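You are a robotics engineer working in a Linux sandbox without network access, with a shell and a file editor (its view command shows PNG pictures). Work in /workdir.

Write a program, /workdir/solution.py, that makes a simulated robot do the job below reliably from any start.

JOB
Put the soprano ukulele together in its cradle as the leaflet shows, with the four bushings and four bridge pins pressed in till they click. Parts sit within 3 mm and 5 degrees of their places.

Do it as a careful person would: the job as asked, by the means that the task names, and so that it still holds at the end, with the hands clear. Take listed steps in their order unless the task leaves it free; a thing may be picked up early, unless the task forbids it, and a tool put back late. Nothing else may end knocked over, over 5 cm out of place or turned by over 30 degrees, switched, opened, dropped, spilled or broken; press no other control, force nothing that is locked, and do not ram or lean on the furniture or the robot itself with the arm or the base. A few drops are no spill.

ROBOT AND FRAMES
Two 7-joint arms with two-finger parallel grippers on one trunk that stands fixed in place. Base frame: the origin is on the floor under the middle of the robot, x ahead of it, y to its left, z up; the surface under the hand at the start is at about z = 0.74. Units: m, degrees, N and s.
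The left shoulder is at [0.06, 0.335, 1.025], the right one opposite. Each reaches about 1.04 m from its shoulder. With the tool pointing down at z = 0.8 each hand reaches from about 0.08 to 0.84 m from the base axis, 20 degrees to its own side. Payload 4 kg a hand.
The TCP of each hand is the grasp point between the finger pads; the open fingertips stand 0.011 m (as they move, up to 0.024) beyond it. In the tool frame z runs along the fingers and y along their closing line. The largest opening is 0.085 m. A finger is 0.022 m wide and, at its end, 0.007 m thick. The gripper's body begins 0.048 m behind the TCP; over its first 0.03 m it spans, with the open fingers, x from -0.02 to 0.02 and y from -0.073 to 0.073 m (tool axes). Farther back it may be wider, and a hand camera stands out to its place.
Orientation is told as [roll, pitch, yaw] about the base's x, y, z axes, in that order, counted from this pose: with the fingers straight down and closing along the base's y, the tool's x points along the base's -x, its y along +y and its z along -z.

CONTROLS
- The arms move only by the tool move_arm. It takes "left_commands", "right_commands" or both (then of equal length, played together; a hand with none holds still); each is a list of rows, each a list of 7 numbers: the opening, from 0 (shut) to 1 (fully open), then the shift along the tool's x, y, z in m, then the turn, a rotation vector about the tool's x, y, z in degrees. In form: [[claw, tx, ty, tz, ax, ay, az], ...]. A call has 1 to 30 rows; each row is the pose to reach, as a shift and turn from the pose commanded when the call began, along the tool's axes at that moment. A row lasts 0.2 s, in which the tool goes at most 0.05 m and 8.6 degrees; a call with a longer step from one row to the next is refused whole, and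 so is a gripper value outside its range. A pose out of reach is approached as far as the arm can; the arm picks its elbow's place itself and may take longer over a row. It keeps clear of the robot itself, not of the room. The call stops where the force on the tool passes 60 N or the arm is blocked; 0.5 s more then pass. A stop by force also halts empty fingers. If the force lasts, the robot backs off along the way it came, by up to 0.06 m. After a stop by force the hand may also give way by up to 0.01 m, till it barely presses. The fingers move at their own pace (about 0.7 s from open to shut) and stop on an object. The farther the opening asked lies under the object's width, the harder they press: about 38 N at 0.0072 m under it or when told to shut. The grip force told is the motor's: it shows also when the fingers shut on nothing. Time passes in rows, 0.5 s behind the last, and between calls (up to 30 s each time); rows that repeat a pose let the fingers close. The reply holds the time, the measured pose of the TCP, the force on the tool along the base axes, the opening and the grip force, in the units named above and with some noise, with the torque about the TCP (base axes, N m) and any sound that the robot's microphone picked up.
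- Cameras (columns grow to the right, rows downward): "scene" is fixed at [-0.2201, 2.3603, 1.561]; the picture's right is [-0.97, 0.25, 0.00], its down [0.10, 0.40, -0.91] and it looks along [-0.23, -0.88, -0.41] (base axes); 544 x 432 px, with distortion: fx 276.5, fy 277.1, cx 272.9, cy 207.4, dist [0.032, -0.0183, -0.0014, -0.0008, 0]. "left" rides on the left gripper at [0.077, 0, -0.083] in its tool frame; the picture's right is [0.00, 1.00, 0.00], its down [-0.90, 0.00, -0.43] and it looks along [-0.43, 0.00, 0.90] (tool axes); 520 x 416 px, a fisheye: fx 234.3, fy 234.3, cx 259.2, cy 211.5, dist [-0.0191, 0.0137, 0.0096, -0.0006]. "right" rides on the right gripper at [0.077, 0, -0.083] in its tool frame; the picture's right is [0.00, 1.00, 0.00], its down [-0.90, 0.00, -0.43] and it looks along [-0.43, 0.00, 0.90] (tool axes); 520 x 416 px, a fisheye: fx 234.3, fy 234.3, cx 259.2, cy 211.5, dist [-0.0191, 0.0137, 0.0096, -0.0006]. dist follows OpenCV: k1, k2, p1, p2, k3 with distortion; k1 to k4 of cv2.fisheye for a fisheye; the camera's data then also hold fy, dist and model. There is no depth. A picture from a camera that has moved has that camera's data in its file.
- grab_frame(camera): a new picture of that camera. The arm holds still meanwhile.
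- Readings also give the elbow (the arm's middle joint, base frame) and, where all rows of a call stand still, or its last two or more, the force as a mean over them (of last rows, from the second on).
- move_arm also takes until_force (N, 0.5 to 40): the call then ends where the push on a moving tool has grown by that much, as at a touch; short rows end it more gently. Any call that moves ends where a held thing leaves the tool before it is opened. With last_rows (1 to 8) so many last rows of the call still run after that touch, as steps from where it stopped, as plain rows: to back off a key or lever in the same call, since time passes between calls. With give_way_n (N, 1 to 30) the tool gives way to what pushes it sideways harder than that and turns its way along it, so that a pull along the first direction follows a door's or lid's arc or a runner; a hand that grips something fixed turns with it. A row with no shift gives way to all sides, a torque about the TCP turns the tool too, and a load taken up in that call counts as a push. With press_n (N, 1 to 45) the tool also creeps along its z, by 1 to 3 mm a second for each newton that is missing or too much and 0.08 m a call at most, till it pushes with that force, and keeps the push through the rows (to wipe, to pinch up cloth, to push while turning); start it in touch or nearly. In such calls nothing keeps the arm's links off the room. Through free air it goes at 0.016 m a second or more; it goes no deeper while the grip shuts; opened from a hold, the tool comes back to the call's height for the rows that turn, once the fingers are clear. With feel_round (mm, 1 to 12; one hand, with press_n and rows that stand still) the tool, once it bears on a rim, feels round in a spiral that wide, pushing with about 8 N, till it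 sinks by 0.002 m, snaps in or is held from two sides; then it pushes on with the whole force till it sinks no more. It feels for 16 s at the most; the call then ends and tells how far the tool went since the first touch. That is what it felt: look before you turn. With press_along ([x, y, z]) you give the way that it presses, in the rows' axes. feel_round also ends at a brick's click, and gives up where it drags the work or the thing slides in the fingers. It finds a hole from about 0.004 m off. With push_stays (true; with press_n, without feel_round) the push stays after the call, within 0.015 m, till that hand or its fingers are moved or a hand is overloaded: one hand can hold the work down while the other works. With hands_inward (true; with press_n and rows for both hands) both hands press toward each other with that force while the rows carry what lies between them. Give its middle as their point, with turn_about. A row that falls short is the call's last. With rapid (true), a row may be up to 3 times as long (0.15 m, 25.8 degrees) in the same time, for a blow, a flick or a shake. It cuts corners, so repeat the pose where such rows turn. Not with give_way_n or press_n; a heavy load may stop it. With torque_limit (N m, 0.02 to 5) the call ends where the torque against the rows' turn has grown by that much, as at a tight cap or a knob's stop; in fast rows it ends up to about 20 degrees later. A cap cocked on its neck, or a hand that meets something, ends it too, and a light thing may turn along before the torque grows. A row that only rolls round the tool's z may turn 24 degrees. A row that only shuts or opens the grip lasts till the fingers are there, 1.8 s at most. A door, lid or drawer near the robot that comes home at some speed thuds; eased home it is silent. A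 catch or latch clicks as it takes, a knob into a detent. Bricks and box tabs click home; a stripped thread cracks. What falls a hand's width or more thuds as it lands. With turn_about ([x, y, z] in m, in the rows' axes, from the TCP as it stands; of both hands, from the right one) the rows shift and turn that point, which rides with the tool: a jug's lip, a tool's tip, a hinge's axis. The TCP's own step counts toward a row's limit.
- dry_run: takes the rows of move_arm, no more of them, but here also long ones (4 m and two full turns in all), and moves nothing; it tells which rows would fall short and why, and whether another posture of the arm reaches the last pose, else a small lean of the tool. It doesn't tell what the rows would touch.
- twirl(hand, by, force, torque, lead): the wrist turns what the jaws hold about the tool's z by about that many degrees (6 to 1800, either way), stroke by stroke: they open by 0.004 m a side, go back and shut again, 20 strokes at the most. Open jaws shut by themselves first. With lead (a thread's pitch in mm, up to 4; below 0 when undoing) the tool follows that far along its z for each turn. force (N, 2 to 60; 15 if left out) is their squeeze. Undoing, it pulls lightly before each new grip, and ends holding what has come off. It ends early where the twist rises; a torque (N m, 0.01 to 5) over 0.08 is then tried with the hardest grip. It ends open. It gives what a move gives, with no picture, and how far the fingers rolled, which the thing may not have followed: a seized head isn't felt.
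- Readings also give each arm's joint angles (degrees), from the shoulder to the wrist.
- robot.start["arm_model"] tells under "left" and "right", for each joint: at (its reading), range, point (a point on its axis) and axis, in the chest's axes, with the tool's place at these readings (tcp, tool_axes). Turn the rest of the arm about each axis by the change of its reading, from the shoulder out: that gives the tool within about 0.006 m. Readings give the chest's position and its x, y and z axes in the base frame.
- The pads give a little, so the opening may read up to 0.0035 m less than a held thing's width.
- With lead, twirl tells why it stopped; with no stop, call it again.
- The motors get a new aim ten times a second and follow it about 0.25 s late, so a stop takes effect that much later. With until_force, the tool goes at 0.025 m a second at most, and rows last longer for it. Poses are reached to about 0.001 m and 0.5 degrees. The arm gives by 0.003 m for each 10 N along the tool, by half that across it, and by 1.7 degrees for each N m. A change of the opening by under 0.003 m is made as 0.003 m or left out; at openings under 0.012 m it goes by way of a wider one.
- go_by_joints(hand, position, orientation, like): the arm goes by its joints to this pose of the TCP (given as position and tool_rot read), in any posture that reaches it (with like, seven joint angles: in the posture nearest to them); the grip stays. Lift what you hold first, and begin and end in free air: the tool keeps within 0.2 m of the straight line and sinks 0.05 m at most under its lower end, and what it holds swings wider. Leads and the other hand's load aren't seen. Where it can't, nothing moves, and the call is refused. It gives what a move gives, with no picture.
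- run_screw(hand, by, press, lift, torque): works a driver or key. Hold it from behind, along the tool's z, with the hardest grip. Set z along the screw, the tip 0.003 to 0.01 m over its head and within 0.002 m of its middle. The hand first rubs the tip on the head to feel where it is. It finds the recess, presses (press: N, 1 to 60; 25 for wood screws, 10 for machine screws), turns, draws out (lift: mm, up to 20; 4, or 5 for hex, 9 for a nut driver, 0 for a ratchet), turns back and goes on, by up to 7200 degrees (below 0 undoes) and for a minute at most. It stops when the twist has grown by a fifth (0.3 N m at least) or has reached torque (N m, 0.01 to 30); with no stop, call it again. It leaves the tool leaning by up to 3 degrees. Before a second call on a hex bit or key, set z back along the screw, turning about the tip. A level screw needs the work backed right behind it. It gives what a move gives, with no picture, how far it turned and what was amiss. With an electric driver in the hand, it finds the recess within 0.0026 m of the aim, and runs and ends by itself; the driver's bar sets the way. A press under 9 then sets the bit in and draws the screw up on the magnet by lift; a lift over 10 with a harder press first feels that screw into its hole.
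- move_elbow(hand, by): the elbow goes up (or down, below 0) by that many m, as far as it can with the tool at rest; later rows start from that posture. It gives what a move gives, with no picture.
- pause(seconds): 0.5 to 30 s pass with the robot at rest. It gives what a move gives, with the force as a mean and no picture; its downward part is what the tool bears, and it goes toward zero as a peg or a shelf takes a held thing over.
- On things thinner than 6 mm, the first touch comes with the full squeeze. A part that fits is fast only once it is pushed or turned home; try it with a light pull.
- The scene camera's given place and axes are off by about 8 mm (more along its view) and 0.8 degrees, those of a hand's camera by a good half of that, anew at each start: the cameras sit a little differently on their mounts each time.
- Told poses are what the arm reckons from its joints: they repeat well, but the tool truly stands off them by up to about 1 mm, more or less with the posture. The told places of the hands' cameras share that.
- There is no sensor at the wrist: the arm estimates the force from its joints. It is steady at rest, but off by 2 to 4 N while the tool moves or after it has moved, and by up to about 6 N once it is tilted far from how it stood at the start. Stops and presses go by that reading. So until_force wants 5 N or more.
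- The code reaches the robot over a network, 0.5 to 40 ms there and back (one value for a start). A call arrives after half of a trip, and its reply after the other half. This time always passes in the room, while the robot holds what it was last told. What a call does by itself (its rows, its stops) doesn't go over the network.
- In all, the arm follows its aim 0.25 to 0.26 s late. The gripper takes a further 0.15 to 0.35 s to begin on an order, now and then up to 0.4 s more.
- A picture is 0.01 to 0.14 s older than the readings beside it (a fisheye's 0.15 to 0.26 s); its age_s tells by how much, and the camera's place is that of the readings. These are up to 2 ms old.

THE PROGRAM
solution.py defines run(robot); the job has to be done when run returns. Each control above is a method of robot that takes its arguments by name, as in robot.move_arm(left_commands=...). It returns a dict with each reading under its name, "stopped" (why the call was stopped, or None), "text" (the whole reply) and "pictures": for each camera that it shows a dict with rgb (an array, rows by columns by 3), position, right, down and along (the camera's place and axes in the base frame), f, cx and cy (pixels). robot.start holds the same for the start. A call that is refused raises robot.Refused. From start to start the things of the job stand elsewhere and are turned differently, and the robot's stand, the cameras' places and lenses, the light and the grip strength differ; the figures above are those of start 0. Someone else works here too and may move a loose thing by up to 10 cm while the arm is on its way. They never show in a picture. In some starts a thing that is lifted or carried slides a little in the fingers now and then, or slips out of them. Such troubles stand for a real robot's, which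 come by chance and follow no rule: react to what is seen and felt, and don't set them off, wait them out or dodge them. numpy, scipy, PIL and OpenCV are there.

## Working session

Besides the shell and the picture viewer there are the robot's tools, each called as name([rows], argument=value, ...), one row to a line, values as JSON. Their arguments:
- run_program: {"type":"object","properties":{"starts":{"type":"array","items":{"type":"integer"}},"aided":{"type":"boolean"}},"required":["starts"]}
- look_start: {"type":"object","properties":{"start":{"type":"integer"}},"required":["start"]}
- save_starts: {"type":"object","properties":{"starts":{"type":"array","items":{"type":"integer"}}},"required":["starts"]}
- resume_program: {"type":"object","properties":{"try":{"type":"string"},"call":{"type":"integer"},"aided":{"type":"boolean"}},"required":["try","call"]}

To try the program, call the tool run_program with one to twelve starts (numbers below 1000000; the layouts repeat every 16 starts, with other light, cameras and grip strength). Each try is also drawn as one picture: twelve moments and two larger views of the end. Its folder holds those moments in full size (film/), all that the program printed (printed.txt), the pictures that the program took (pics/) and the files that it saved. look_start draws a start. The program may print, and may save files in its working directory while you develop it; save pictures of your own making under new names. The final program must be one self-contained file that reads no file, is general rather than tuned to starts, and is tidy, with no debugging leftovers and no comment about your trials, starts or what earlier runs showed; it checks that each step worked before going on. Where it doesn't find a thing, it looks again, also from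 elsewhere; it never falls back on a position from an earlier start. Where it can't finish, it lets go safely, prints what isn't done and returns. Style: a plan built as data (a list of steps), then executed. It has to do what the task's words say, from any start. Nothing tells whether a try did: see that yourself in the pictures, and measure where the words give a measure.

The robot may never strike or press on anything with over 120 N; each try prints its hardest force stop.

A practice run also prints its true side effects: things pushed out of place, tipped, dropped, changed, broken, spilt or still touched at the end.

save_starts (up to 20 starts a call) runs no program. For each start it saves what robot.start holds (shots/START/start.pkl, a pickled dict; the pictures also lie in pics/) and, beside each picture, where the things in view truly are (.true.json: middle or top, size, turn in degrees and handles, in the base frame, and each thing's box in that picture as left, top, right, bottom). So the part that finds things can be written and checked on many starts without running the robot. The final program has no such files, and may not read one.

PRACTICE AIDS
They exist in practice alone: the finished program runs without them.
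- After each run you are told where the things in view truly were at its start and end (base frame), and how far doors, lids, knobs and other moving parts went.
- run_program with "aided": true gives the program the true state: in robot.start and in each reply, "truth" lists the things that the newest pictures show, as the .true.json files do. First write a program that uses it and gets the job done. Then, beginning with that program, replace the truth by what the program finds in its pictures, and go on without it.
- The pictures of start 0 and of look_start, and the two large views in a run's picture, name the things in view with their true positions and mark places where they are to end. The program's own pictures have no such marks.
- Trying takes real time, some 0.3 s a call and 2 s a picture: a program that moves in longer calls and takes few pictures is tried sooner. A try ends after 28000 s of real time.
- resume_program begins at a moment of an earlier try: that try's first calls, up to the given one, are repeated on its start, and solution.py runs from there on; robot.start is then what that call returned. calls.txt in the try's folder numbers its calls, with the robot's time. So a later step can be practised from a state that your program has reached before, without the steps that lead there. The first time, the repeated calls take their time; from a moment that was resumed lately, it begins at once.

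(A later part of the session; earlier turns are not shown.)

```bash
cd /workdir; cat src/60_work*
```

```text
# ---------------------------------------------------------------- taking and fitting parts

@dataclass(eq=False)
class Joint:
    """A place that a part goes to."""
    name: str
    kind: Kind
    base: Kind
    landmarks: Shape        # what shows of the base when the part's turn comes
    seat: np.ndarray        # the part's pose in the base's frame
    entry: float            # how high over its seat the part meets its guides
    guided: float           # under this height its guides have surely taken it
    release: float = -2.0   # how far down the fingers take it
    push_at: float = 0.0    # the y on the part at which it is pressed home
    clicks: bool = False    # whether it has to be pressed in till it clicks
    part: Part = None


# Where each hand turns parts over: x, y, z in the body's frame, and the yaw of the tool.
STAGES = {"left": (0, 138, 0, 90), "right": (0, -198.5, 5, 180)}

# part: its pose, spun to suit the grip; proper: whether it can be fitted or turned over with that grip
Grip = namedtuple("Grip", "tool width opening part proper")


def upright_grip(kind, place):
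    x, y, z, yaw = kind.grip
    return above(place @ turn(X, -kind.tip), x, y, z + fingertip(kind.width), yaw)


def reachable_grip(hand, kind, place):
    """The tool's pose for taking a part, leaned as far as needed; its higher pad still reaches the usual depth."""
    upright = upright_grip(kind, place)
    tool = hand.leaning(upright, Z * fingertip(kind.width))
    pitch, roll = abs((inv(upright) @ tool)[2, :2])
    return pose((kind.width / 2 * roll - 11 * pitch) * upright[:3, 2]) @ tool


def proper_grips(hand, part):
    """The grips with which a part can be fitted or turned over, the handiest first."""
    kind = part.kind
    spins = [0] if kind.tip else range(0, 360, kind.period or 30)
    level = part.pose if kind.period or kind.tip else part.pose @ turn(Z, -heading(part.pose[:, 0]))
    places = sorted((level @ turn(Z, spin) for spin in spins), key=lambda T: -upright_grip(kind, T)[0, 0])
    return [Grip(reachable_grip(hand, kind, place @ slide @ slide), kind.width, kind.width + play, place, True)
            for place in places for slide in (kind.slides if kind.long else [shift()]) for play in (12, 6)]


def rough_grips(hand, part):
    """Grips that only serve to get a part away from something, the firmest first."""
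    kind, grips = part.kind, []
    if kind.long:
        return [Grip(reachable_grip(hand, kind, part.pose @ shift(y=y)), kind.width, kind.width + play, part.pose, False)
                for y in (-60, 60, -75, 75, -90, 90) for play in (12, 8)]
    yaws = sorted(range(0, 360, 90 if kind.period else 15), key=lambda yaw: min(yaw % 90, -yaw % 90))
    for (pitch, reaches), yaw in product(((0, (0, -5, 5, -8, 8)), (30, (0,)), (-25, (0,)), (48, (0,)),
                                          (0, (-9.5, 9.5)), (65, (0,))), yaws):
        frame = part.pose @ turn(X, -kind.tip) @ turn(Z, yaw)
        corners = apply(inv(frame) @ part.pose, kind.shape.corners)
        low, high = corners.min(0), corners.max(0)
        width, depth = min(high[1] - low[1], 85), max(low[2] + 1.5, -12) if pitch else kind.grip[2]
        for x in reaches:
            tool = (above(frame, x, (low[1] + high[1]) / 2, depth) @ turn(Y, pitch)
                    @ shift(9 * np.sign(pitch), 0, -fingertip(width)))
            if width < 75 and hand.arm.stretch(tool) < 716:
                grips.append(Grip(tool, width, width + 6, part.pose, False))
    return grips


def squared(kind, held):
    """A part's pose in the tool's frame once the pads have centred it and squared it up; a broad one keeps its list."""
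    tip = shift(z=fingertip(kind.width))
    upright = upright_grip(kind, np.eye(4)) @ tip
    kept = (1, 0, 1, kind.width > 20, 1, 0)
    return tip @ inv(upright @ nudge(as_six(inv(upright) @ inv(held) @ tip) * kept))


def slid(hand):
    """How much deeper than usual a held pin sits between the fingers."""
    return hand.held[0, 3] - PINS.grip[1] if hand.load.kind is PINS else 0


def recognise(part, views):
    """Decides from some close pictures which way up and which way round a part lies."""
    fits = [(fit(views, form.shape, part.pose @ turn(Z, spin), [1, 1, 0.4, 0.3, 0.3, 3], (3, 2, 2)), form)
            for form in part.kind.forms for spin in ((0, 180) if form.period == 360 else (0,))
            if abs(form.shape.middle[2] - part.kind.shape.middle[2]) < 0.1]
    note("recognise", [(part.kind.forms.index(form), seen.scores) for seen, form in fits])
    seen, part.kind = max(fits, key=lambda item: item[0].score + item[1].odds)
    part.pose = seen.pose


def misfit(part, seat):
    """How far a part is from a pose: across and up in millimetres, and in degrees."""
    off = inv(seat) @ part.pose
    way = apply(off, part.kind.shape.middle) - part.kind.shape.middle
    period = part.kind.period
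    spin = (roll_of(off) + period / 2) % period - period / 2 if period else 0
    return norm(way[:2]), way[2], np.hypot(angle_between(off[:3, 2], Z), spin)


class Work(Bench):
    """The assembly, one part at a time."""

    def __init__(self, robot):
        super().__init__(robot)
        self.body = None
        self.done = []                  # the joints that have their parts
        self.failed = []                # poses of the tool at which a grip came to nothing

    def base_of(self, joint):
        if self.body is None:
            self.body = Part(BODIES, self.board, fitted=True)
        return next(part for part in [self.body] + self.parts if part.kind is joint.base)

    def seat_of(self, joint):
        return self.base_of(joint).pose @ joint.seat

    def choose_grip(self, hand, part):
        """The handiest grip for which there is room; if it can be helped, one that keeps the part in sight."""
        relief = self.relief(without=part)
        grips = [grip for grip in proper_grips(hand, part) + rough_grips(hand, part) if relief.leaves_room(grip.tool, grip.opening)]
        if not grips:
            raise Doubtful("there is no room for the fingers beside it")
        return min(grips, key=lambda grip: (
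            sum(np.less(gap_between(grip.tool, tool), (6, 25)).all() for tool in self.failed), not grip.proper,
            not relief.in_sight((grip.tool @ hand.mount)[:3, 3], part.middle)))

    def awkwardness(self, hand, part):
        try:
            return 0 if self.choose_grip(hand, part).proper else 1
        except Trouble:
            return 2

    def examine(self, hand, part):
        """Looks at a loose part from straight above and from just short of taking it; returns the grip for it."""
        kind, views = part.kind, []
        for back, up in [(60, 35)] if kind is PINS else [(60, 35), (0, 16)]:
            grip = self.choose_grip(hand, part)
            spot = hand.in_reach(shift(z=up) @ grip.tool @ shift(x=-back), 719)
            while not self.relief().leaves_room(shift(z=-6) @ spot, grip.opening):
                spot = hand.in_reach(shift(z=4) @ spot, 719)
            if back:
                hand.travel(spot, self.height(CLEAR), grip.opening)
            else:
                self.go(hand, spot, grip.opening)
            views += witnesses([hand.look()], part.middle, self.relief(without=part))
            if views:
                if kind is PINS:
                    self.notice_pins(views[0], part.middle)
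                spread = [3, 3, kind.height_doubt if len(views) > 1 else 0.4, 0.3, 0.3, 5]
                seen = best_fit(views, kind.shape, part.pose, kind.slides, spread)
                note("examine", kind.name, seen, part.pose)
                if seen.scores[0] < 0.8 * kind.least or seen.scores[-1] < 0.5 * kind.least:
                    raise Doubtful("it is not where it was seen")
                part.pose = seen.pose
        if part.sureness < 1 and views and len(kind.forms) > 1:
            recognise(part, views)
        return self.choose_grip(hand, part)

    def feel_floor(self, hand, grip):
        """Lowers the open fingers onto what a thin part lies on; returns the grip for that height."""
        growth = fingertip(grip.width) - fingertip(grip.opening)
        rise = shift(z=hand.feel(shift(z=-2 - growth) @ grip.tool) - 1.3)
        if rise[2, 3] > 3.5:
            raise Lost("something is in the way of the fingers")
        note("floor", rise[2, 3], hand.force)
        hand.move(rise @ grip.tool)
        return grip._replace(tool=rise @ grip.tool, part=rise @ grip.part)

    def take(self, hand, part, grip):
        """Grips a part and lifts it off."""
        kind = part.kind
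        self.failed.append(grip.tool)
        self.go(hand, hand.in_reach(shift(z=14) @ grip.tool, 719), grip.opening)
        if kind.thin:
            grip = self.feel_floor(hand, grip)
        elif hand.lower(grip.tool, 8, pace=4) > 2:
            raise Lost("something is in the way of the fingers")
        hand.fingers(0)
        note("grip", hand.gap, hand.tool[2, 3] - grip.tool[2, 3])
        hand.least_gap = 0.45 * kind.width if grip.proper else 1.3
        if hand.gap < hand.least_gap:
            raise Lost("the fingers closed on nothing")
        self.failed.pop()
        part.pose, held = grip.part, inv(hand.tool) @ grip.part
        hand.load, hand.held = part, squared(kind, held) if grip.proper else held
        hand.rise(12, pace=4, until_force=12)
        if hand.reply["stopped"]:
            hand.move(grip.tool)
            hand.fingers(grip.opening)
            raise Lost("it does not come away")

    def glide(self, hand, target):
        """Goes to over a pose of the tool, keeping low over all that is on the way."""
        relief, points = self.relief(without=hand.load), hand_underside(max(hand.gap, hand.opening))
        if hand.load:
            points = np.vstack([points, apply(hand.held, hand.load.kind.shape.bulk)])
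        path = [hand.aim] + hand.way_to(target, pace=25)
        needs = [max(T[2, 3], T[2, 3] + 10 - min(relief.gap(apply(V, points)) for V in np.linspace(T, U, 4)))
                 for T, U in zip(path, path[1:] + path[-1:])]
        rows = np.arange(len(path))
        heights = (needs - 25 * np.maximum(abs(rows - rows[:, None] + 0.5) - 1.5, 0)).max(1)
        path = [hand.in_reach(at_height(T, height), 719) for T, height in zip(path, heights)]
        hand.follow(hand.way_to(path[0]) + path[1:])

    def go(self, hand, target, opening=0):
        """Takes a hand and its load to a pose of the tool; a long part is turned only once it is there."""
        hand.opening = opening
        if hand.load and hand.load.kind.long and gap_between(hand.tool, target)[1] > 30:
            self.glide(hand, pose(target[:3, 3], hand.tool[:3, :3]))
        if norm((target - hand.aim)[:2, 3]) > 3 or gap_between(hand.aim, target)[1] > 3:
            self.glide(hand, target)
        hand.travel(target, hand.aim[2, 3])

    def lay_aside(self, hand, keep_clear=()):
        """Lays the held part on the nearest free stretch of the workboard or the table."""
        part, here = hand.load, hand.tool
        relief = Relief(self.board, [p for p in self.parts if p is not part] + list(keep_clear))
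        corners = apply(here @ hand.held, part.kind.shape.corners) - here[:3, 3]
        patch = Plot(np.eye(4), *zip(corners.min(0)[:2] - 30, corners.max(0)[:2] + 30), 3).points
        spots = Plot(self.board, (-230, 130), (-420, 400), 10).points.reshape(-1, 3)
        for spot in spots[np.argsort(norm(spots - here[:3, 3]))]:
            floor = relief.under(patch + spot)
            target = at_height(pose(spot, here[:3, :3]), floor.max() - corners[:, 2].min())
            if np.ptp(floor) < 1 and floor.max() < self.height(BOARD + 1) and relief.leaves_room(shift(z=2) @ target, 85):
                break
        self.go(hand, shift(z=10) @ target)
        hand.lower(shift(z=-3) @ target, 6, pace=2)
        part.pose = hand.tool @ hand.held
        hand.fingers(hand.gap + 10)
        hand.rise(25)

    def turn_over(self, hand):
        """Sets the held part down on top of the instrument, a quarter turn nearer to upright."""
        part, stage = hand.load, apply(self.board, STAGES[hand.side][:3])
        tool = above(self.board, 0, 0, 0, STAGES[hand.side][3]) @ turn(Y, 82)
        corners = apply(tool @ hand.held, part.kind.shape.corners)
        tool = pose(stage - np.r_[corners.mean(0)[:2], corners[:, 2].min()]) @ tool
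        self.go(hand, self.upright(shift(z=10) @ tool))
        hand.move(shift(z=10) @ tool)
        high = hand.lower(shift(z=-5) @ tool, 6)
        note("set down", high - 5, hand.force, hand.elbow, hand.joints)
        part.kind = part.kind.righted
        part.pose = pose(stage) @ turn(Z, heading((tool @ hand.held)[:, 0])) @ part.kind.lying(0)
        hand.fingers(hand.gap + 8)
        hand.rise(30)
        hand.move(self.upright(hand.tool))

    def measure_hold(self, hand, taken, views):
        """Finds in some pictures how a part sits in the fingers."""
        kind = hand.load.kind
        pivot = shift(z=fingertip(kind.width))
        starts = kind.slides[:3] if kind.long else [shift(x) for x in (0, 3, -3, 6, -6)]
        spread = [1, 0.3, 0.4, 1, 2, 1] if kind.period == 360 else [1, 0, 0.3, 0, 0.5, 0]
        if kind is PINS:
            pivot, starts, spread = pose(taken[:3, 3]), [turn(X, tip) for tip in (5, 0, 10)], [1.5, 0.2, 0.15, 0, 4, 1]
        seen = best_fit([view.riding() for view in views], kind.in_hand or kind.shape, taken, starts, spread,
                        (4, 3, 2, 2), pivot)
        note("hold", kind.name, seen._replace(pose=hand.tool @ seen.pose), hand.tool @ taken, hand.tool @ pivot)
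        hand.held = seen.pose if seen.score > 0.25 else taken

    def bare(self, part, views):
        """Some pictures, less the parts that have been fitted on top of one."""
        later = [other for other in self.parts if other.fitted and other.pose[2, 3] > part.pose[2, 3] + 2]
        return [view.behind([s for other in later for s in other.kind.shape.solids_at(other.pose)]) for view in views]

    def measure_base(self, joint, views, covered=False):
        """Finds anew where a joint's base lies, and tells whether it showed; what has been fitted moves with it."""
        base = self.base_of(joint)
        level = self.height(sum(done.seat[2, 3] for done in self.done if done.part is base))
        guess = shift(*base.pose[:2, 3], base.pose[2, 3] if covered else level) @ turn(Z, heading(base.pose[:, 0]))
        seen = fit(self.bare(base, views), joint.landmarks, guess, [1.5, 1.5, 0.1 if covered else 0.7, 0.1, 0.1, 0.5])
        note("base", joint.base.name, seen, guess, self.seat_of(joint))
        if seen.score < 0.3:
            return False
        base.pose = seen.pose
        for done in self.done:
            if done.base is joint.base is not BODIES:
                done.part.pose = self.seat_of(done)
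        return True

    def tool_at(self, hand, joint, height):
        """The tool's pose when the held part is at a height over its seat."""
        return self.seat_of(joint) @ shift(z=height) @ inv(hand.held)

    def line_up(self, hand, joint, taken):
        """Brings the held part just over its place, and measures both until the pictures ask for no more change."""
        kind, views = joint.kind, []
        if kind is PINS:
            lookouts = [self.tool_at(hand, joint, joint.entry + 10) @ shift(0, y, z) for y, z in ((30, -82), (-30, -76))]
        else:
            lookouts = [self.tool_at(hand, joint, joint.entry + 22) @ (shift(y=45) if kind.long else shift(x=-60))]
        if hand.tool[2, 2] < -0.7:
            self.go(hand, self.upright(lookouts[0]) if kind is PINS else lookouts[0])
        for lookout in lookouts:
            if max(gap_between(hand.aim, lookout)) > 3:
                hand.move(lookout, settle=3)
            views.append(hand.look())
        self.measure_hold(hand, taken, views)
        if kind is PINS and (not -3 < slid(hand) < 1.6 or self.tool_at(hand, joint, 0)[2, 2] > 0.1):
            raise Trouble("it has slid in the fingers")
        hand.move(self.tool_at(hand, joint, joint.entry + 16))
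        for _ in range(3):
            hand.poise(self.tool_at(hand, joint, joint.entry + (9 if kind is PINS else 6)), pace=4, until_force=8)
            entry, latest = self.tool_at(hand, joint, joint.entry), hand.look()
            self.measure_hold(hand, taken, views + [latest] if kind is PINS else [latest])
            if not self.measure_base(joint, [view.behind(kind.shape.solids_at(view.tool @ hand.held))
                                             for view in views + [latest]]):
                raise Trouble(f"the {joint.base.name} is not where it was")
            if max(gap_between(entry, self.tool_at(hand, joint, joint.entry))) < 2.5:
                return

    def insert(self, hand, joint):
        """Lines the held part up with its place, tries lightly here and there till it goes in, and lets it go."""
        taken, hand.clicked = hand.held, False
        for offsets in joint.kind.tries:
            self.line_up(hand, joint, taken)
            release = joint.release + slid(hand)
            for x, y, spin in offsets:
                seated = self.seat_of(joint) @ shift(x, y) @ turn(Z, spin) @ inv(hand.held)
                hand.poise(shift(z=joint.entry + 2) @ seated, pace=4)
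                note("poised", as_six(inv(shift(z=joint.entry + 2) @ seated) @ hand.tool), hand.elbow)
                high = hand.lower(shift(z=release) @ seated, 6) + release
                note("lowered", x, y, spin, high, hand.force, as_six(inv(seated) @ hand.tool))
                if joint.clicks and release + 1.2 < high < joint.entry - 2:
                    high = hand.lower(at_height(hand.tool, seated[2, 3] + release), 9) + release
                    note("again", high, hand.force, as_six(inv(seated) @ hand.tool))
                if high < joint.guided:
                    if joint.kind is PINS:      # the fingers have to open above its neighbour
                        hand.move(at_height(hand.tool, seated[2, 3] + release + 3.3), pace=4)
                        note("raised", hand.tool[2, 3] - seated[2, 3])
                    joint.part, hand.load.pose = hand.load, hand.tool @ hand.held
                    hand.fingers(joint.kind.width + 7)
                    hand.rise(22)
                    return
                hand.move(at_height(hand.aim, seated[2, 3] + joint.entry + 3), pace=4, settle=0, until_force=8)
        raise Trouble("it does not go in")

    def upright(self, tool):
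        """A pose that is pitched over, pitched back till the tool points down, a little higher."""
        return shift(z=25) @ pose(tool[:3, 3]) @ turn(Z, heading(tool[:3, 1]) - 90) @ DOWN

    def over_seat(self, joint, z):
        """The tool pointing down at a height over the spot at which a part is pressed."""
        frame = self.base_of(joint).pose @ pose(joint.seat[:3, 3])
        return above(frame, 0, joint.push_at, z, joint.kind.grip[3])

    def touch(self, hand, joint):
        """Sets the fingertips on a part, close astride a tuner's post; returns their pose were it home."""
        opening = 6 if joint.kind is BUSHINGS else 0
        home = self.over_seat(joint, (3.7 if joint.kind is PINS else 0) + fingertip(opening))
        home = hand.leaning(home, Z * fingertip(opening), 712)
        hand.travel(shift(z=20) @ home, hand.tool[2, 3], 2 * opening)
        if opening:
            hand.lower(shift(z=3.5) @ home, 6, pace=4)
            hand.fingers(opening)
            note("astride", hand.tool[2, 3] - home[2, 3], hand.gap, hand.force, hand.reply[hand.side + "_grip_force"])
        hand.lower(shift(z=-4.5) @ home, 6, pace=2)
        note("touch", hand.tool[2, 3] - home[2, 3], hand.gap, hand.force)
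        if hand.tool[2, 3] < home[2, 3] - 2.3:
            raise Lost("it is not in its place")
        return home

    def press(self, hand, home, forces):
        """Presses on what the fingers touch, ever harder until it clicks; tells whether it did."""
        for force in forces:
            high = hand.lower(shift(z=-20) @ home, force, pace=1) - 20
            note("pushed", force, high, hand.gap, hand.force, hand.reply[hand.side + "_grip_force"], hand.clicked)
            hand.move(hand.tool)
            if hand.clicked:
                break
        if hand.opening:
            hand.fingers(20)
        hand.rise(22)
        return hand.clicked

    def look_at_place(self, hand, joint):
        """Two pictures of a part's place, from which its base is measured anew."""
        views = []
        for back in (0, 60):
            spot = hand.in_reach(self.over_seat(joint, 45) @ shift(x=-back), 712)
            hand.travel(spot, spot[2, 3], 70)
            views.append(hand.look())
        self.measure_base(joint, [view.behind(joint.kind.shape.solids_at(joint.part.pose)) for view in views],
                          joint.kind is not PINS)
        return views

    def inspect(self, joint, views):
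        """Finds a part at its place in some pictures; returns its misfit."""
        kind, seat = joint.kind, self.seat_of(joint)
        seen = fit(self.bare(joint.part, views), kind.shape, seat, [1.5, 1.5, 3, 2, 2, 2])
        note("inspect", kind.name, seen, seat)
        if min(seen.scores) < 0.5 * kind.least:
            raise Lost("it does not show in its place")
        joint.part.pose = seen.pose
        return misfit(joint.part, seat)

    def settle_in(self, hand, joint):
        """Checks a part that was let go in its place, and presses it down if it stands proud."""
        for force in (14, 25, None):
            across, up, angle = self.inspect(joint, self.look_at_place(hand, joint))
            note("misfit", across, up, angle)
            if across < 2 and abs(up) < (1.5 if force == 14 else 2.7) and angle < 3:
                return
            if force is None or across > 3.5 or angle > 15:
                raise Trouble("it does not sit in its place")
            self.press(hand, self.touch(hand, joint), [force])

    def click_in(self, hand, joint):
        """Presses a part that was let go in its place until it clicks."""
        if joint.kind is PINS:
            hand.move(self.upright(hand.tool))
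        for _ in range(3):
            self.look_at_place(hand, joint)
            if self.press(hand, self.touch(hand, joint), (26, 33, 40)):
                return
        raise Stuck("it does not click")

    def fetch(self, hand, part):
        """Takes a part so that it can be fitted; if need be, it is first moved to a free place and set upright."""
        for _ in range(5):
            grip = self.examine(hand, part)
            self.take(hand, part, grip)
            if not grip.proper:
                self.lay_aside(hand)
            elif part.kind.righted:
                self.turn_over(hand)
            else:
                return
        raise Trouble("it cannot be got at")

    def let_go(self, hand):
        """Leaves a hand empty, pointing down and clear of the work."""
        if not hand.load:
            hand.fingers(hand.gap + 6)
        hand.rise(25)
        if hand.tool[2, 2] > -0.7:
            hand.move(self.upright(hand.tool))
        if hand.load:
            self.lay_aside(hand)

    def recover(self, hand, part, trouble):
        """Empties the hand after a mishap with a part, and looks for the part if it is gone."""
        if isinstance(trouble, Stuck):
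            raise trouble
        print(f"The {part.kind.name}: {trouble}.")
        note("TROUBLE", as_six(inv(self.board) @ hand.tool))
        point = hand.tool[:3, 3]
        try:
            self.let_go(hand)
        except Lost as slip:
            return self.recover(hand, part, slip)
        if isinstance(trouble, Doubtful):
            self.doubts.append(part)
            point = part.middle
        if isinstance(trouble, Lost):
            self.parts.remove(part)
            self.search_near(part.kind, point)

    def assemble(self, joint):
        """Fits a part, starting anew whenever something goes wrong."""
        for _ in range(10):
            self.locate(joint.kind)
            hand = self.take_hand(joint.kind.side)
            part = min(self.loose(joint.kind),
                       key=lambda part: (part is not joint.part, part.sureness < 0.25, self.awkwardness(hand, part)))
            try:
                self.fetch(hand, part)
                self.insert(hand, joint)
                (self.click_in if joint.clicks else self.settle_in)(hand, joint)
            except Trouble as trouble:
                self.recover(hand, part, trouble)
            else:
                part.pose, part.fitted = self.seat_of(joint), True
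                self.done.append(joint)
                return
        raise Trouble("it went wrong every time")

    def make_way(self, joint):
        """Moves the pins that could not be got at once the part of a joint is in its place."""
        fitted = Part(joint.kind, self.seat_of(joint))
        for _ in range(6):
            pins = [pin for pin in self.loose(PINS) if (abs(apply(inv(fitted.pose), pin.middle)[:2] + (0, 145)) < (60, 155)).all()]
            if not pins:
                return
            hand = self.take_hand(PINS.side)
            try:
                self.take(hand, pins[0], self.examine(hand, pins[0]))
                self.lay_aside(hand, [fitted])
            except Trouble as trouble:
                self.recover(hand, pins[0], trouble)

    def sits(self, joint, views):
        """Whether some pictures show a part within the bounds of its place."""
        try:
            across, up, angle = self.inspect(joint, views)
        except Lost:
            return False
        note("misfit", across, up, angle)
        return np.hypot(across, up) < 3 and angle < 5

    def check(self, *joints):
        """Looks whether some parts that lie close together still sit in their places, and mends what it can."""
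        hand = self.take_hand(joints[0].kind.side)
        hand.rise(30)
        views = self.look_at_place(hand, joints[0])
        for joint in [joint for joint in joints if not self.sits(joint, views)]:
            try:
                self.settle_in(hand, joint)
            except Trouble as trouble:
                if joint.kind not in (NUTS, SADDLES):
                    raise Stuck(f"{joint.name} has left its place") from None
                self.done.remove(joint)
                joint.part.fitted = False
                self.recover(hand, joint.part, trouble)
                self.assemble(joint)

    def stand_clear(self):
        """Empties both hands and takes them away from the work."""
        for hand in self.hands.values() if self.board is not None else ():
            self.let_go(hand)
            self.park(hand)
```

```bash
cd /workdir; cat src/90_run*; cat src/50_bench*; cat src/40_hand*
```

```text
# ---------------------------------------------------------------- the plan

def make_plan():
    """The steps in the leaflet's order, each as (what it achieves, action, arguments)."""
    joints = [
        Joint("the neck", NECKS, BODIES, BODY, shift(0, -73.2, 0), entry=39, guided=12, push_at=-12),
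        Joint("the fretboard", FRETBOARDS, NECKS, NECK, shift(0, -171.6, 5), entry=5.6, guided=4.5, push_at=112),
        Joint("the nut", NUTS, NECKS, HEAD, shift(0, -175.05, 7.4), entry=8.6, guided=2.3),
        *[Joint(f"bushing {n}", BUSHINGS, NECKS, HEAD, shift(x, y, 3.5), entry=15, guided=11, release=1.8, clicks=True)
          for n, (x, y) in enumerate(POSTS, 1)],
        Joint("the bridge", BRIDGES, BODIES, BODY, shift(0, 107, 8), entry=6, guided=2.5),
        Joint("the saddle", SADDLES, BRIDGES, BRIDGE, shift(0, -6.95, 4.5), entry=5.5, guided=2.5),
        *[Joint(f"pin {n}", PINS, BRIDGES, BRIDGE, shift(x, 5, 4.9) @ turn(Z, 5), entry=16.3, guided=9.2, release=7,
                clicks=True) for n, x in enumerate(STRINGS[::-1], 1)],
    ]
    return [
        ("find the body", Work.find_body),
        ("tune the left camera", Work.tune_camera, "left"),
        ("look over the left half of the bench", Work.survey, "left"),
        ("tune the right camera", Work.tune_camera, "right"),
        ("look over the right half of the bench", Work.survey, "right"),
        ("find the parts", Work.take_stock),
        ("make way for the neck", Work.make_way, joints[0]),
        *[(f"fit {joint.name}", Work.assemble, joint) for joint in joints],
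        ("check the nut and the fretboard", Work.check, joints[2], joints[1]),
        ("check the bridge and the saddle", Work.check, joints[7], joints[8]),
        ("take the hands away", Work.stand_clear),
    ]


def attempt(work, what, action, *arguments):
    """Carries out a step, once more if there is hope; tells whether it worked."""
    for _ in range(2):
        try:
            action(work, *arguments)
            return True
        except Exception as trouble:
            print(f"Could not {what}: {trouble}.")
            with suppress(Trouble):
                work.stand_clear()
            if isinstance(trouble, Stuck):
                break
    return False


def run(robot):
    work, plan = Work(robot), make_plan()
    for number, step in enumerate(plan):
        if not attempt(work, *step):
            print("Not done:", "; ".join(what for what, *_ in plan[number:]))
            return
    print("The ukulele is put together.")


# ---------------------------------------------------------------- the bench and the cameras

CLEAR = 55.0                    # an empty hand passes over everything with its TCP this high
SPRUCE = np.array([163, 134, 84])


def above(frame, x, y, z, yaw=0.0):
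    """The tool pointing down at a point of a frame; at yaw 0 its camera is on the -x side."""
    return frame @ shift(x, y, z) @ turn(Z, yaw) @ DOWN


class Bench:
    """The two hands and what they know of the work."""

    def __init__(self, robot):
        self.hands = {side: Hand(robot, side) for side in ("left", "right")}
        self.board = None               # the frame of the body as it was found in its cradle
        self.parts, self.views = [], []
        self.doubts = []                # parts that did not show where they were thought to be

    def height(self, z):
        return self.board[2, 3] + z

    def relief(self, without=None):
        return Relief(self.board, [part for part in self.parts if part is not without])

    @property
    def decoys(self):
        """What has been taken for a part more than once, and was none."""
        return [a for a, b in combinations(self.doubts, 2) if a.overlaps(b)]

    def loose(self, kind):
        return [part for part in self.parts if part.kind.name == kind.name and not part.fitted]

    def missing(self, kind):
        return max(kind.count - sum(part.kind.name == kind.name for part in self.parts), 0)

    def park(self, hand):
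        side = 1 if hand.side == "left" else -1
        spot = shift(400, side * 480, self.height(200)) @ turn(Z, side * 45) @ DOWN
        if gap_between(hand.tool, spot)[0] > 20:
            hand.travel(spot, self.height(120))

    def take_hand(self, side):
        """One hand, with the other out of its way."""
        for other in self.hands.values():
            if other.side != side:
                self.park(other)
        return self.hands[side]

    def find_body(self):
        top = 740 - TABLE
        score, body = max((spot_body(hand.first_view, top) for hand in self.hands.values()), key=lambda f: f[0])
        for hand in self.hands.values():
            if score < 0.6:
                hand.move(shift(550, 150 * np.sign(hand.tool[1, 3]), 1080) @ DOWN)
                score, body = spot_body(hand.look(), top)
        if score < 0.6:
            raise Trouble("the body is not in sight")
        self.board = body

    def tune_camera(self, side):
        """Learns how a camera sits on its hand and how it renders colours, from a touch and views of the body."""
        hand = self.take_hand(side)
        sign = 1 if side == "left" else -1
        on_top = hand.in_reach(above(self.board, -30, sign * 40, fingertip(0), sign * 45), 712)
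        hand.travel(shift(z=25) @ on_top, self.height(CLEAR), 0)
        top = self.height(hand.feel(shift(z=-15) @ on_top) - 15) - hand.offset[2]
        note("top", top, hand.force)
        readings, views = [], []
        for x, y, z, yaw, lean in ((50, 0, 90, 0, 0), (0, 50, 70, 90, 0), (0, 20, 110, 90, 20), (-40, 0, 70, 180, 0)):
            spot = above(self.board, x, sign * (y + 40), z, sign * yaw) @ turn(Y, lean)
            hand.travel(hand.in_reach(spot), self.height(CLEAR), 85)
            readings.append(hand.tool)
            views.append(hand.look())
        hand.learn_told_mount(readings, views)
        self.board = at_height(self.board, top + hand.offset[2])

        colours, seen = views[0].colours(Plot(self.board, (-45, 45), (40, 100), 3).points)
        hand.balance = hand.balance * SPRUCE / np.median(colours[seen], 0)
        fingers = [(view, finger_shape(view.gap), lambda x: inv(hand.mount @ nudge(x)) @ DOWN) for view in views]
        x, _ = refine(fingers, [4, 4, 2, 0, 0, 0], (16, 12, 8, 5, 3))
        hand.mount = hand.mount @ nudge(x)

        body = spot_body(views[0], self.height(0), self.board)[1]
        marks = [(view, BODY, lambda x, tool=view.tool: inv(tool @ hand.mount @ nudge(x)) @ body @ nudge(x[6:]))
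                 for view in views]
        x, counts = refine(marks + fingers, [5, 5, 5, 0.6, 0.6, 0.6, 5, 5, 0, 0, 0, 3], (10, 8, 6, 4, 3, 2, 2))
        seen, fitting = np.sum(counts, 0)
        note("tuned", fitting / seen, x, counts)
        if fitting < 0.6 * seen:
            raise Trouble(f"the {side} camera's views of the body do not agree")
        hand.mount, self.board = hand.mount @ nudge(x), body @ nudge(x[6:])

    def look_from(self, hand, spots):
        """Pictures with the tool over some points of the workboard, each given with a yaw."""
        views = []
        for x, y, z, yaw in spots:
            hand.travel(hand.in_reach(above(self.board, x, y, z, yaw)), self.height(max(z, CLEAR)), 85)
            views.append(hand.look())
        return views

    def survey(self, side, aside=0):
        """Takes pictures of one hand's half of the bench."""
        near, far = (110, 330) if side == "left" else (-140, -400)
        spots = [(50, near, 180), (50, far, 180), (-40, far, 0), (-40, near, 0)]
        self.views += self.look_from(self.take_hand(side), [(x - aside, y + aside, 110, yaw) for x, y, yaw in spots])

    def take_stock(self, kinds=KINDS):
        """Finds the parts that are not known yet in the pictures of the latest surveys."""
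        for kind in kinds:
            self.parts += in_holders(self.views, kind, self.relief())[:self.missing(kind)]
        for kind in kinds:
            if self.missing(kind):
                self.parts += lying_about(self.views, kind, self.missing(kind), self.relief(), self.decoys)
        self.views = []

    def search_near(self, kind, point):
        """Looks for a part round a point, from close by and from two sides."""
        x, y, _ = apply(inv(self.board), point)
        views = self.look_from(self.take_hand(kind.side), [(min(x, 120) - 40, y - 25, 70, 180), (x + 40, y + 25, 70, 0)])
        floor = apply(self.board, (x, y, BOARD))
        self.parts += (in_holders(views, kind, self.relief())
                       or lying_about(views, kind, 1, self.relief(), self.decoys, floor, 220))

    def notice_pins(self, view, point):
        """Finds anew, in a picture from close by, the pins that lie round a point."""
        near = [pin for pin in self.loose(PINS) if norm(pin.middle - point) < 50]
        relief = Relief(self.board, [part for part in self.parts if part not in near])
        for found in lying_about([view], PINS, 3, relief, floor=point - 3 * Z, reach=50):
            known = min(near, key=lambda pin: norm(pin.middle - found.middle), default=None)
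            if known and norm(known.middle - found.middle) < 10:
                near.remove(known)
                known.pose, known.sureness = found.pose, found.sureness
            elif found.sureness > 0.4:
                self.parts.append(found)

    def locate(self, kind):
        """Makes sure that a loose part of a kind is known, looking all over the bench if need be."""
        for aside in (0, 60, -50):
            for side in sorted(self.hands, key=lambda side: side != kind.side):
                if not self.loose(kind):
                    self.survey(side, aside)
                    self.take_stock([kind])
            if self.loose(kind):
                return
            self.doubts = []
        raise Trouble(f"no {kind.name} is in sight")


# ---------------------------------------------------------------- arms and hands

class Trouble(Exception):
    """A step did not work out."""


class Lost(Trouble):
    """A part is not where it was thought to be."""


class Doubtful(Lost):
    """What was taken for a part may be none."""


class Stuck(Trouble):
    """A part is in its place, but will not go home."""


def hand_underside(opening):
    """Points, in the tool's frame, on those faces of the hand that look toward its fingertips."""
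    tip, half = fingertip(opening), opening / 2
    faces = [(-12, 12, half, half + 8.5, tip), (-10, 10, half, half + 15, tip - 5), (-12, 12, half, half + 21, tip - 14),
             (-13, 13, half, half + 25, tip - 24), (-15, 15, 0, half + 29, tip - 34), (-20, 20, 0, half + 37, tip - 44),
             (-21, 21, 0, 74, -48), (0, 102, 0, 26, -58), (-62, 0, 0, 40, -78)]
    return np.array([(x, side * y, z) for x0, x1, y0, y1, z in faces for side in (-1, 1)
                     for x in np.linspace(x0, x1, 9) for y in np.linspace(y0, y1, 7)])


class Arm:
    """The joints of one arm, for choosing postures that are far from their limits."""

    EASY = np.array([-10, 55, -35, 70, 30, 65, 0])
    SCALE = np.array([120, 120, 50, 200, 80, 200, 500])
    LOW = np.array([-110, 0, -110, 24, -120, 22, -155])
    HIGH = np.array([90, 95, 60, 130, 120, 102, 155])

    def __init__(self, model, chest):
        self.at, self.range = np.array(model["at"]), np.array(model["range"])
        self.points = np.array(model["point"]) * 1000 + chest
        self.axes = unit(np.array(model["axis"]))
        self.tool = pose(np.array(model["tcp"]) * 1000 + chest,
                         Rotation.from_matrix(np.array(model["tool_axes"]).T).as_matrix())
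        self.shoulder = self.points[1]
        self.wrist = apply(inv(self.tool), self.points[5])
        self.hand_sense = np.sign(self.axes[6] @ self.tool[:3, 2])

    def forward(self, joints):
        T = np.eye(4)
        for point, axis, angle in zip(self.points, self.axes, joints - self.at):
            step = turn(axis, angle)
            step[:3, 3] = point - step[:3, :3] @ point
            T = T @ step
        return T @ self.tool

    def stretch(self, tool):
        """How far the wrist is from the shoulder."""
        return norm(apply(tool, self.wrist) - self.shoulder)

    def posture(self, tool, seeds=None):
        """The easiest joint angles for a pose of the tool, and how awkward they are."""
        def strain(joints):
            miss = as_six(inv(tool) @ self.forward(joints))
            beyond = np.maximum(self.LOW - joints, 0) + np.maximum(joints - self.HIGH, 0)
            return np.r_[miss[:3], 3 * miss[3:], (joints - self.EASY) / self.SCALE, beyond / 8]

        if seeds is None:
            seeds = [np.r_[self.EASY[:6], roll] for roll in (-120, 0, 120)]
        low, high = self.range[:, 0] + 3, self.range[:, 1] - 3
        best = min((optimize.least_squares(strain, np.clip(seed, low + 1, high - 1), bounds=(low, high),
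                                           ftol=1e-3, max_nfev=40) for seed in seeds), key=lambda r: r.cost)
        return best.x, 2 * best.cost


class Hand:
    """One arm with its gripper and camera."""

    def __init__(self, robot, side):
        self.robot, self.side = robot, side
        start = robot.start
        self.arm = Arm(start["arm_model"][side], np.array(start["chest position"]) * 1000)
        self.offset = np.zeros(3)       # from the arm's readings to the places told for its camera
        self.balance = np.ones(3)
        self.clicked = False
        self.load = self.held = None    # the part that it holds, and that part's pose in the tool's frame
        self.least_gap = 0.0            # a narrower gap means that it has lost the part
        self.read(start)
        self.aim, self.opening = self.tool, min(self.gap, 85)
        self.first_view = View(start["pictures"][side], self)
        self.told_mount = inv(self.tool) @ self.first_view.told
        self.mount = self.told_mount

    def read(self, reply):
        rotation = Rotation.from_euler("xyz", reply[f"{self.side}_tool_rot"], degrees=True).as_matrix()
        self.tool = pose(np.array(reply[f"{self.side}_position"]) * 1000 + self.offset, rotation) @ DOWN
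        self.gap = reply[f"{self.side}_finger_gap"] * 1000
        self.force = np.array(reply[f"{self.side}_ft_force"])
        self.joints = np.array(reply[f"{self.side}_joint angles"])
        self.elbow = reply[f"{self.side}_elbow"][2] * 1000
        self.reply = reply
        self.clicked |= bool(re.search(r"heard:.*(snap|click)", reply.get("text", "")))
        return reply

    def order(self, control, **arguments):
        try:
            return self.read(control(**arguments))
        except self.robot.Refused as refusal:
            raise Trouble(f"the robot refused a move ({refusal})") from None

    def look(self):
        view = View(self.robot.grab_frame(camera=self.side)["pictures"][self.side], self)
        self.tool = view.tool
        return view

    def learn_told_mount(self, readings, views):
        """Finds how the places told for the camera follow from the arm's readings."""
        terms = np.vstack([np.c_[T[:3, :3], np.eye(3)] for T in readings] + [0.05 * np.eye(6)[3:]])
        gaps = np.concatenate([view.told[:3, 3] - T[:3, 3] for T, view in zip(readings, views)] + [np.zeros(3)])
        answer = np.linalg.lstsq(terms, gaps, rcond=None)[0]
        turns = Rotation.from_matrix([(inv(T) @ view.told)[:3, :3] for T, view in zip(readings, views)])
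        self.told_mount = self.mount = pose(answer[:3], turns.mean().as_matrix())
        self.offset, self.aim = self.offset + answer[3:], pose(answer[3:]) @ self.aim
        self.tool = views[-1].tool

    def play(self, path, gain=0.4, **options):
        """Runs rows through some poses, and keeps track of the pose that the arm now aims at.

        gain says how far to go by the readings for that; it is 0 if the tool may end up resting on something.
        """
        rows = [[self.opening / 85, *(as_six(inv(self.aim) @ T) * [0.001, 0.001, 0.001, 1, 1, 1]).tolist()]
                for T in path]
        reply = self.order(self.robot.move_arm, **{f"{self.side}_commands": rows}, **options)
        self.aim = path[-1]
        if reply["stopped"]:
            self.aim = self.tool
        elif gain and norm(self.force) < 10:
            off = as_six(inv(self.aim) @ self.tool)
            self.aim = self.aim @ nudge(off * (1.0 if norm(off[:3]) > 0.9 or norm(off[3:]) > 1 else gain))
        if self.load and (self.gap < self.least_gap or "left the tool" in str(reply["stopped"])):
            self.load = None
            raise Lost("it slipped out of the fingers")
        return reply

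    def follow(self, path, **options):
        """Goes through some poses, until it is stopped or falls short."""
        for first in range(0, len(path), 30):
            rows = path[first:first + 30]
            reply = self.play(rows, **options)
            distance, angle = gap_between(self.tool, rows[-1])
            if reply["stopped"] or distance > 12 or angle > 1.5:
                break

    def way_to(self, target, pace=35.0, swing=7.0):
        """Poses along the straight way to a pose, so many millimetres and degrees apart.

        It rolls the way round that the last joint allows.
        """
        way = inv(self.aim) @ target
        roll = roll_of(way)
        tilt = as_six(way @ turn(Z, -roll))
        if abs(roll) > 90 or abs(roll) > 10 and abs(self.joints[6] + self.arm.hand_sense * roll) > 110:
            wanted = self.arm.hand_sense * (self.arm.posture(target)[0][6] - self.joints[6])
            roll += 360.0 * round((wanted - roll) / 360)
        count = int(np.ceil(max(norm(tilt[:3]) / pace, np.hypot(norm(tilt[3:]), roll) / swing, 1e-3)))
        return [self.aim @ nudge(tilt * k / count) @ turn(Z, roll * k / count) for k in range(1, count + 1)]

    def move(self, target, opening=None, pace=35.0, settle=1, **options):
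        """Goes straight to a pose, and stays there for some rows to settle."""
        if opening is not None:
            self.opening = opening
        self.follow(self.way_to(target, pace) + [target] * settle, **options)

    def poise(self, target, **options):
        """Goes to a pose as exactly as it can, with the elbow well above the bench."""
        self.move(target, settle=2, **options)
        if self.elbow < self.arm.shoulder[2] - 60:
            self.order(self.robot.move_elbow, hand=self.side, by=0.1)
            note("elbow", self.elbow, self.joints, as_six(inv(target) @ self.tool))
        for _ in range(3):
            if gap_between(self.tool, target)[0] > 0.35 and not self.reply["stopped"]:
                self.play([target] * 2, gain=0.7)

    def travel(self, target, height, opening=None):
        """Goes up to a height, over to a pose and down to it."""
        if self.tool[2, 3] < height - 3:
            self.move(self.in_reach(at_height(self.aim, height), 719), settle=0)
        over = self.in_reach(at_height(target, max(height, target[2, 3])), 719)
        if max(gap_between(self.aim, over)) > 3:
            self.move(over, opening, settle=0)
        if gap_between(self.tool, over)[1] > 3 and not self.reply["stopped"]:
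            note("JUMP", self.joints, gap_between(self.tool, over))
            self.rise(70)
            self.jump(self.in_reach(shift(z=70) @ over))
        self.move(target, opening, pace=20, settle=3)
        if gap_between(self.tool, target)[0] > 5 or gap_between(self.tool, target)[1] > 3:
            raise Trouble(f"the {self.side} hand did not get where it was sent")

    def jump(self, target, joints=None):
        """Goes by its joints to a pose, in an easy posture."""
        if joints is None:
            joints = self.arm.posture(target)[0]
        angles = Rotation.from_matrix((target @ DOWN)[:3, :3]).as_euler("xyz", degrees=True)
        self.order(self.robot.go_by_joints, hand=self.side, orientation=angles.tolist(), like=joints.tolist(),
                   position=((target[:3, 3] - self.offset) / 1000).tolist())
        self.aim = self.tool

    def fingers(self, opening):
        self.opening, self.load = min(opening, 85), None
        self.play([self.aim] * 2)

    def lower(self, target, force=7.0, pace=1.5, **options):
        """Goes to a pose until it meets some force, and tells how far above the pose it stands."""
        self.move(target, pace=pace, until_force=force, **options)
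        return self.tool[2, 3] - target[2, 3]

    def feel(self, target):
        """Sets the fingertips lightly on what lies a little above a pose, and tells how far above it they stand."""
        self.lower(target, 6, pace=3, gain=0)
        for _ in range(8):
            if self.lower(shift(z=-3) @ self.tool, 6, pace=1, gain=0) > 1.7 or self.tool[2, 3] < target[2, 3] - 2:
                break
        return self.tool[2, 3] - target[2, 3]

    def rise(self, distance, pace=20.0, **options):
        self.move(self.in_reach(shift(z=distance) @ self.tool, 719), pace=pace, **options)

    def in_reach(self, tool, stretch=700):
        """The pose, drawn level toward the shoulder as far as needed."""
        while self.arm.stretch(tool) > stretch:
            tool = pose(5 * unit((self.arm.shoulder - apply(tool, self.arm.wrist)) * (1, 1, 0))) @ tool
        return tool

    def leaning(self, tool, pivot, stretch=716, pitching=6):
        """The pose, leaned about a point of the tool as far as needed to reach it, mostly by pitching."""
        def leaned(angles):
            return tool @ pose(pivot) @ nudge(np.r_[0, 0, 0, angles, 0]) @ inv(pose(pivot))

        angles = np.zeros(2)
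        while self.arm.stretch(leaned(angles)) > stretch and norm(angles) < 40:
            slope = np.array([self.arm.stretch(leaned(angles + d)) - self.arm.stretch(leaned(angles))
                              for d in 0.1 * np.eye(2)])
            angles -= 0.25 * unit(slope * (1, pitching))
        return leaned(angles)
```

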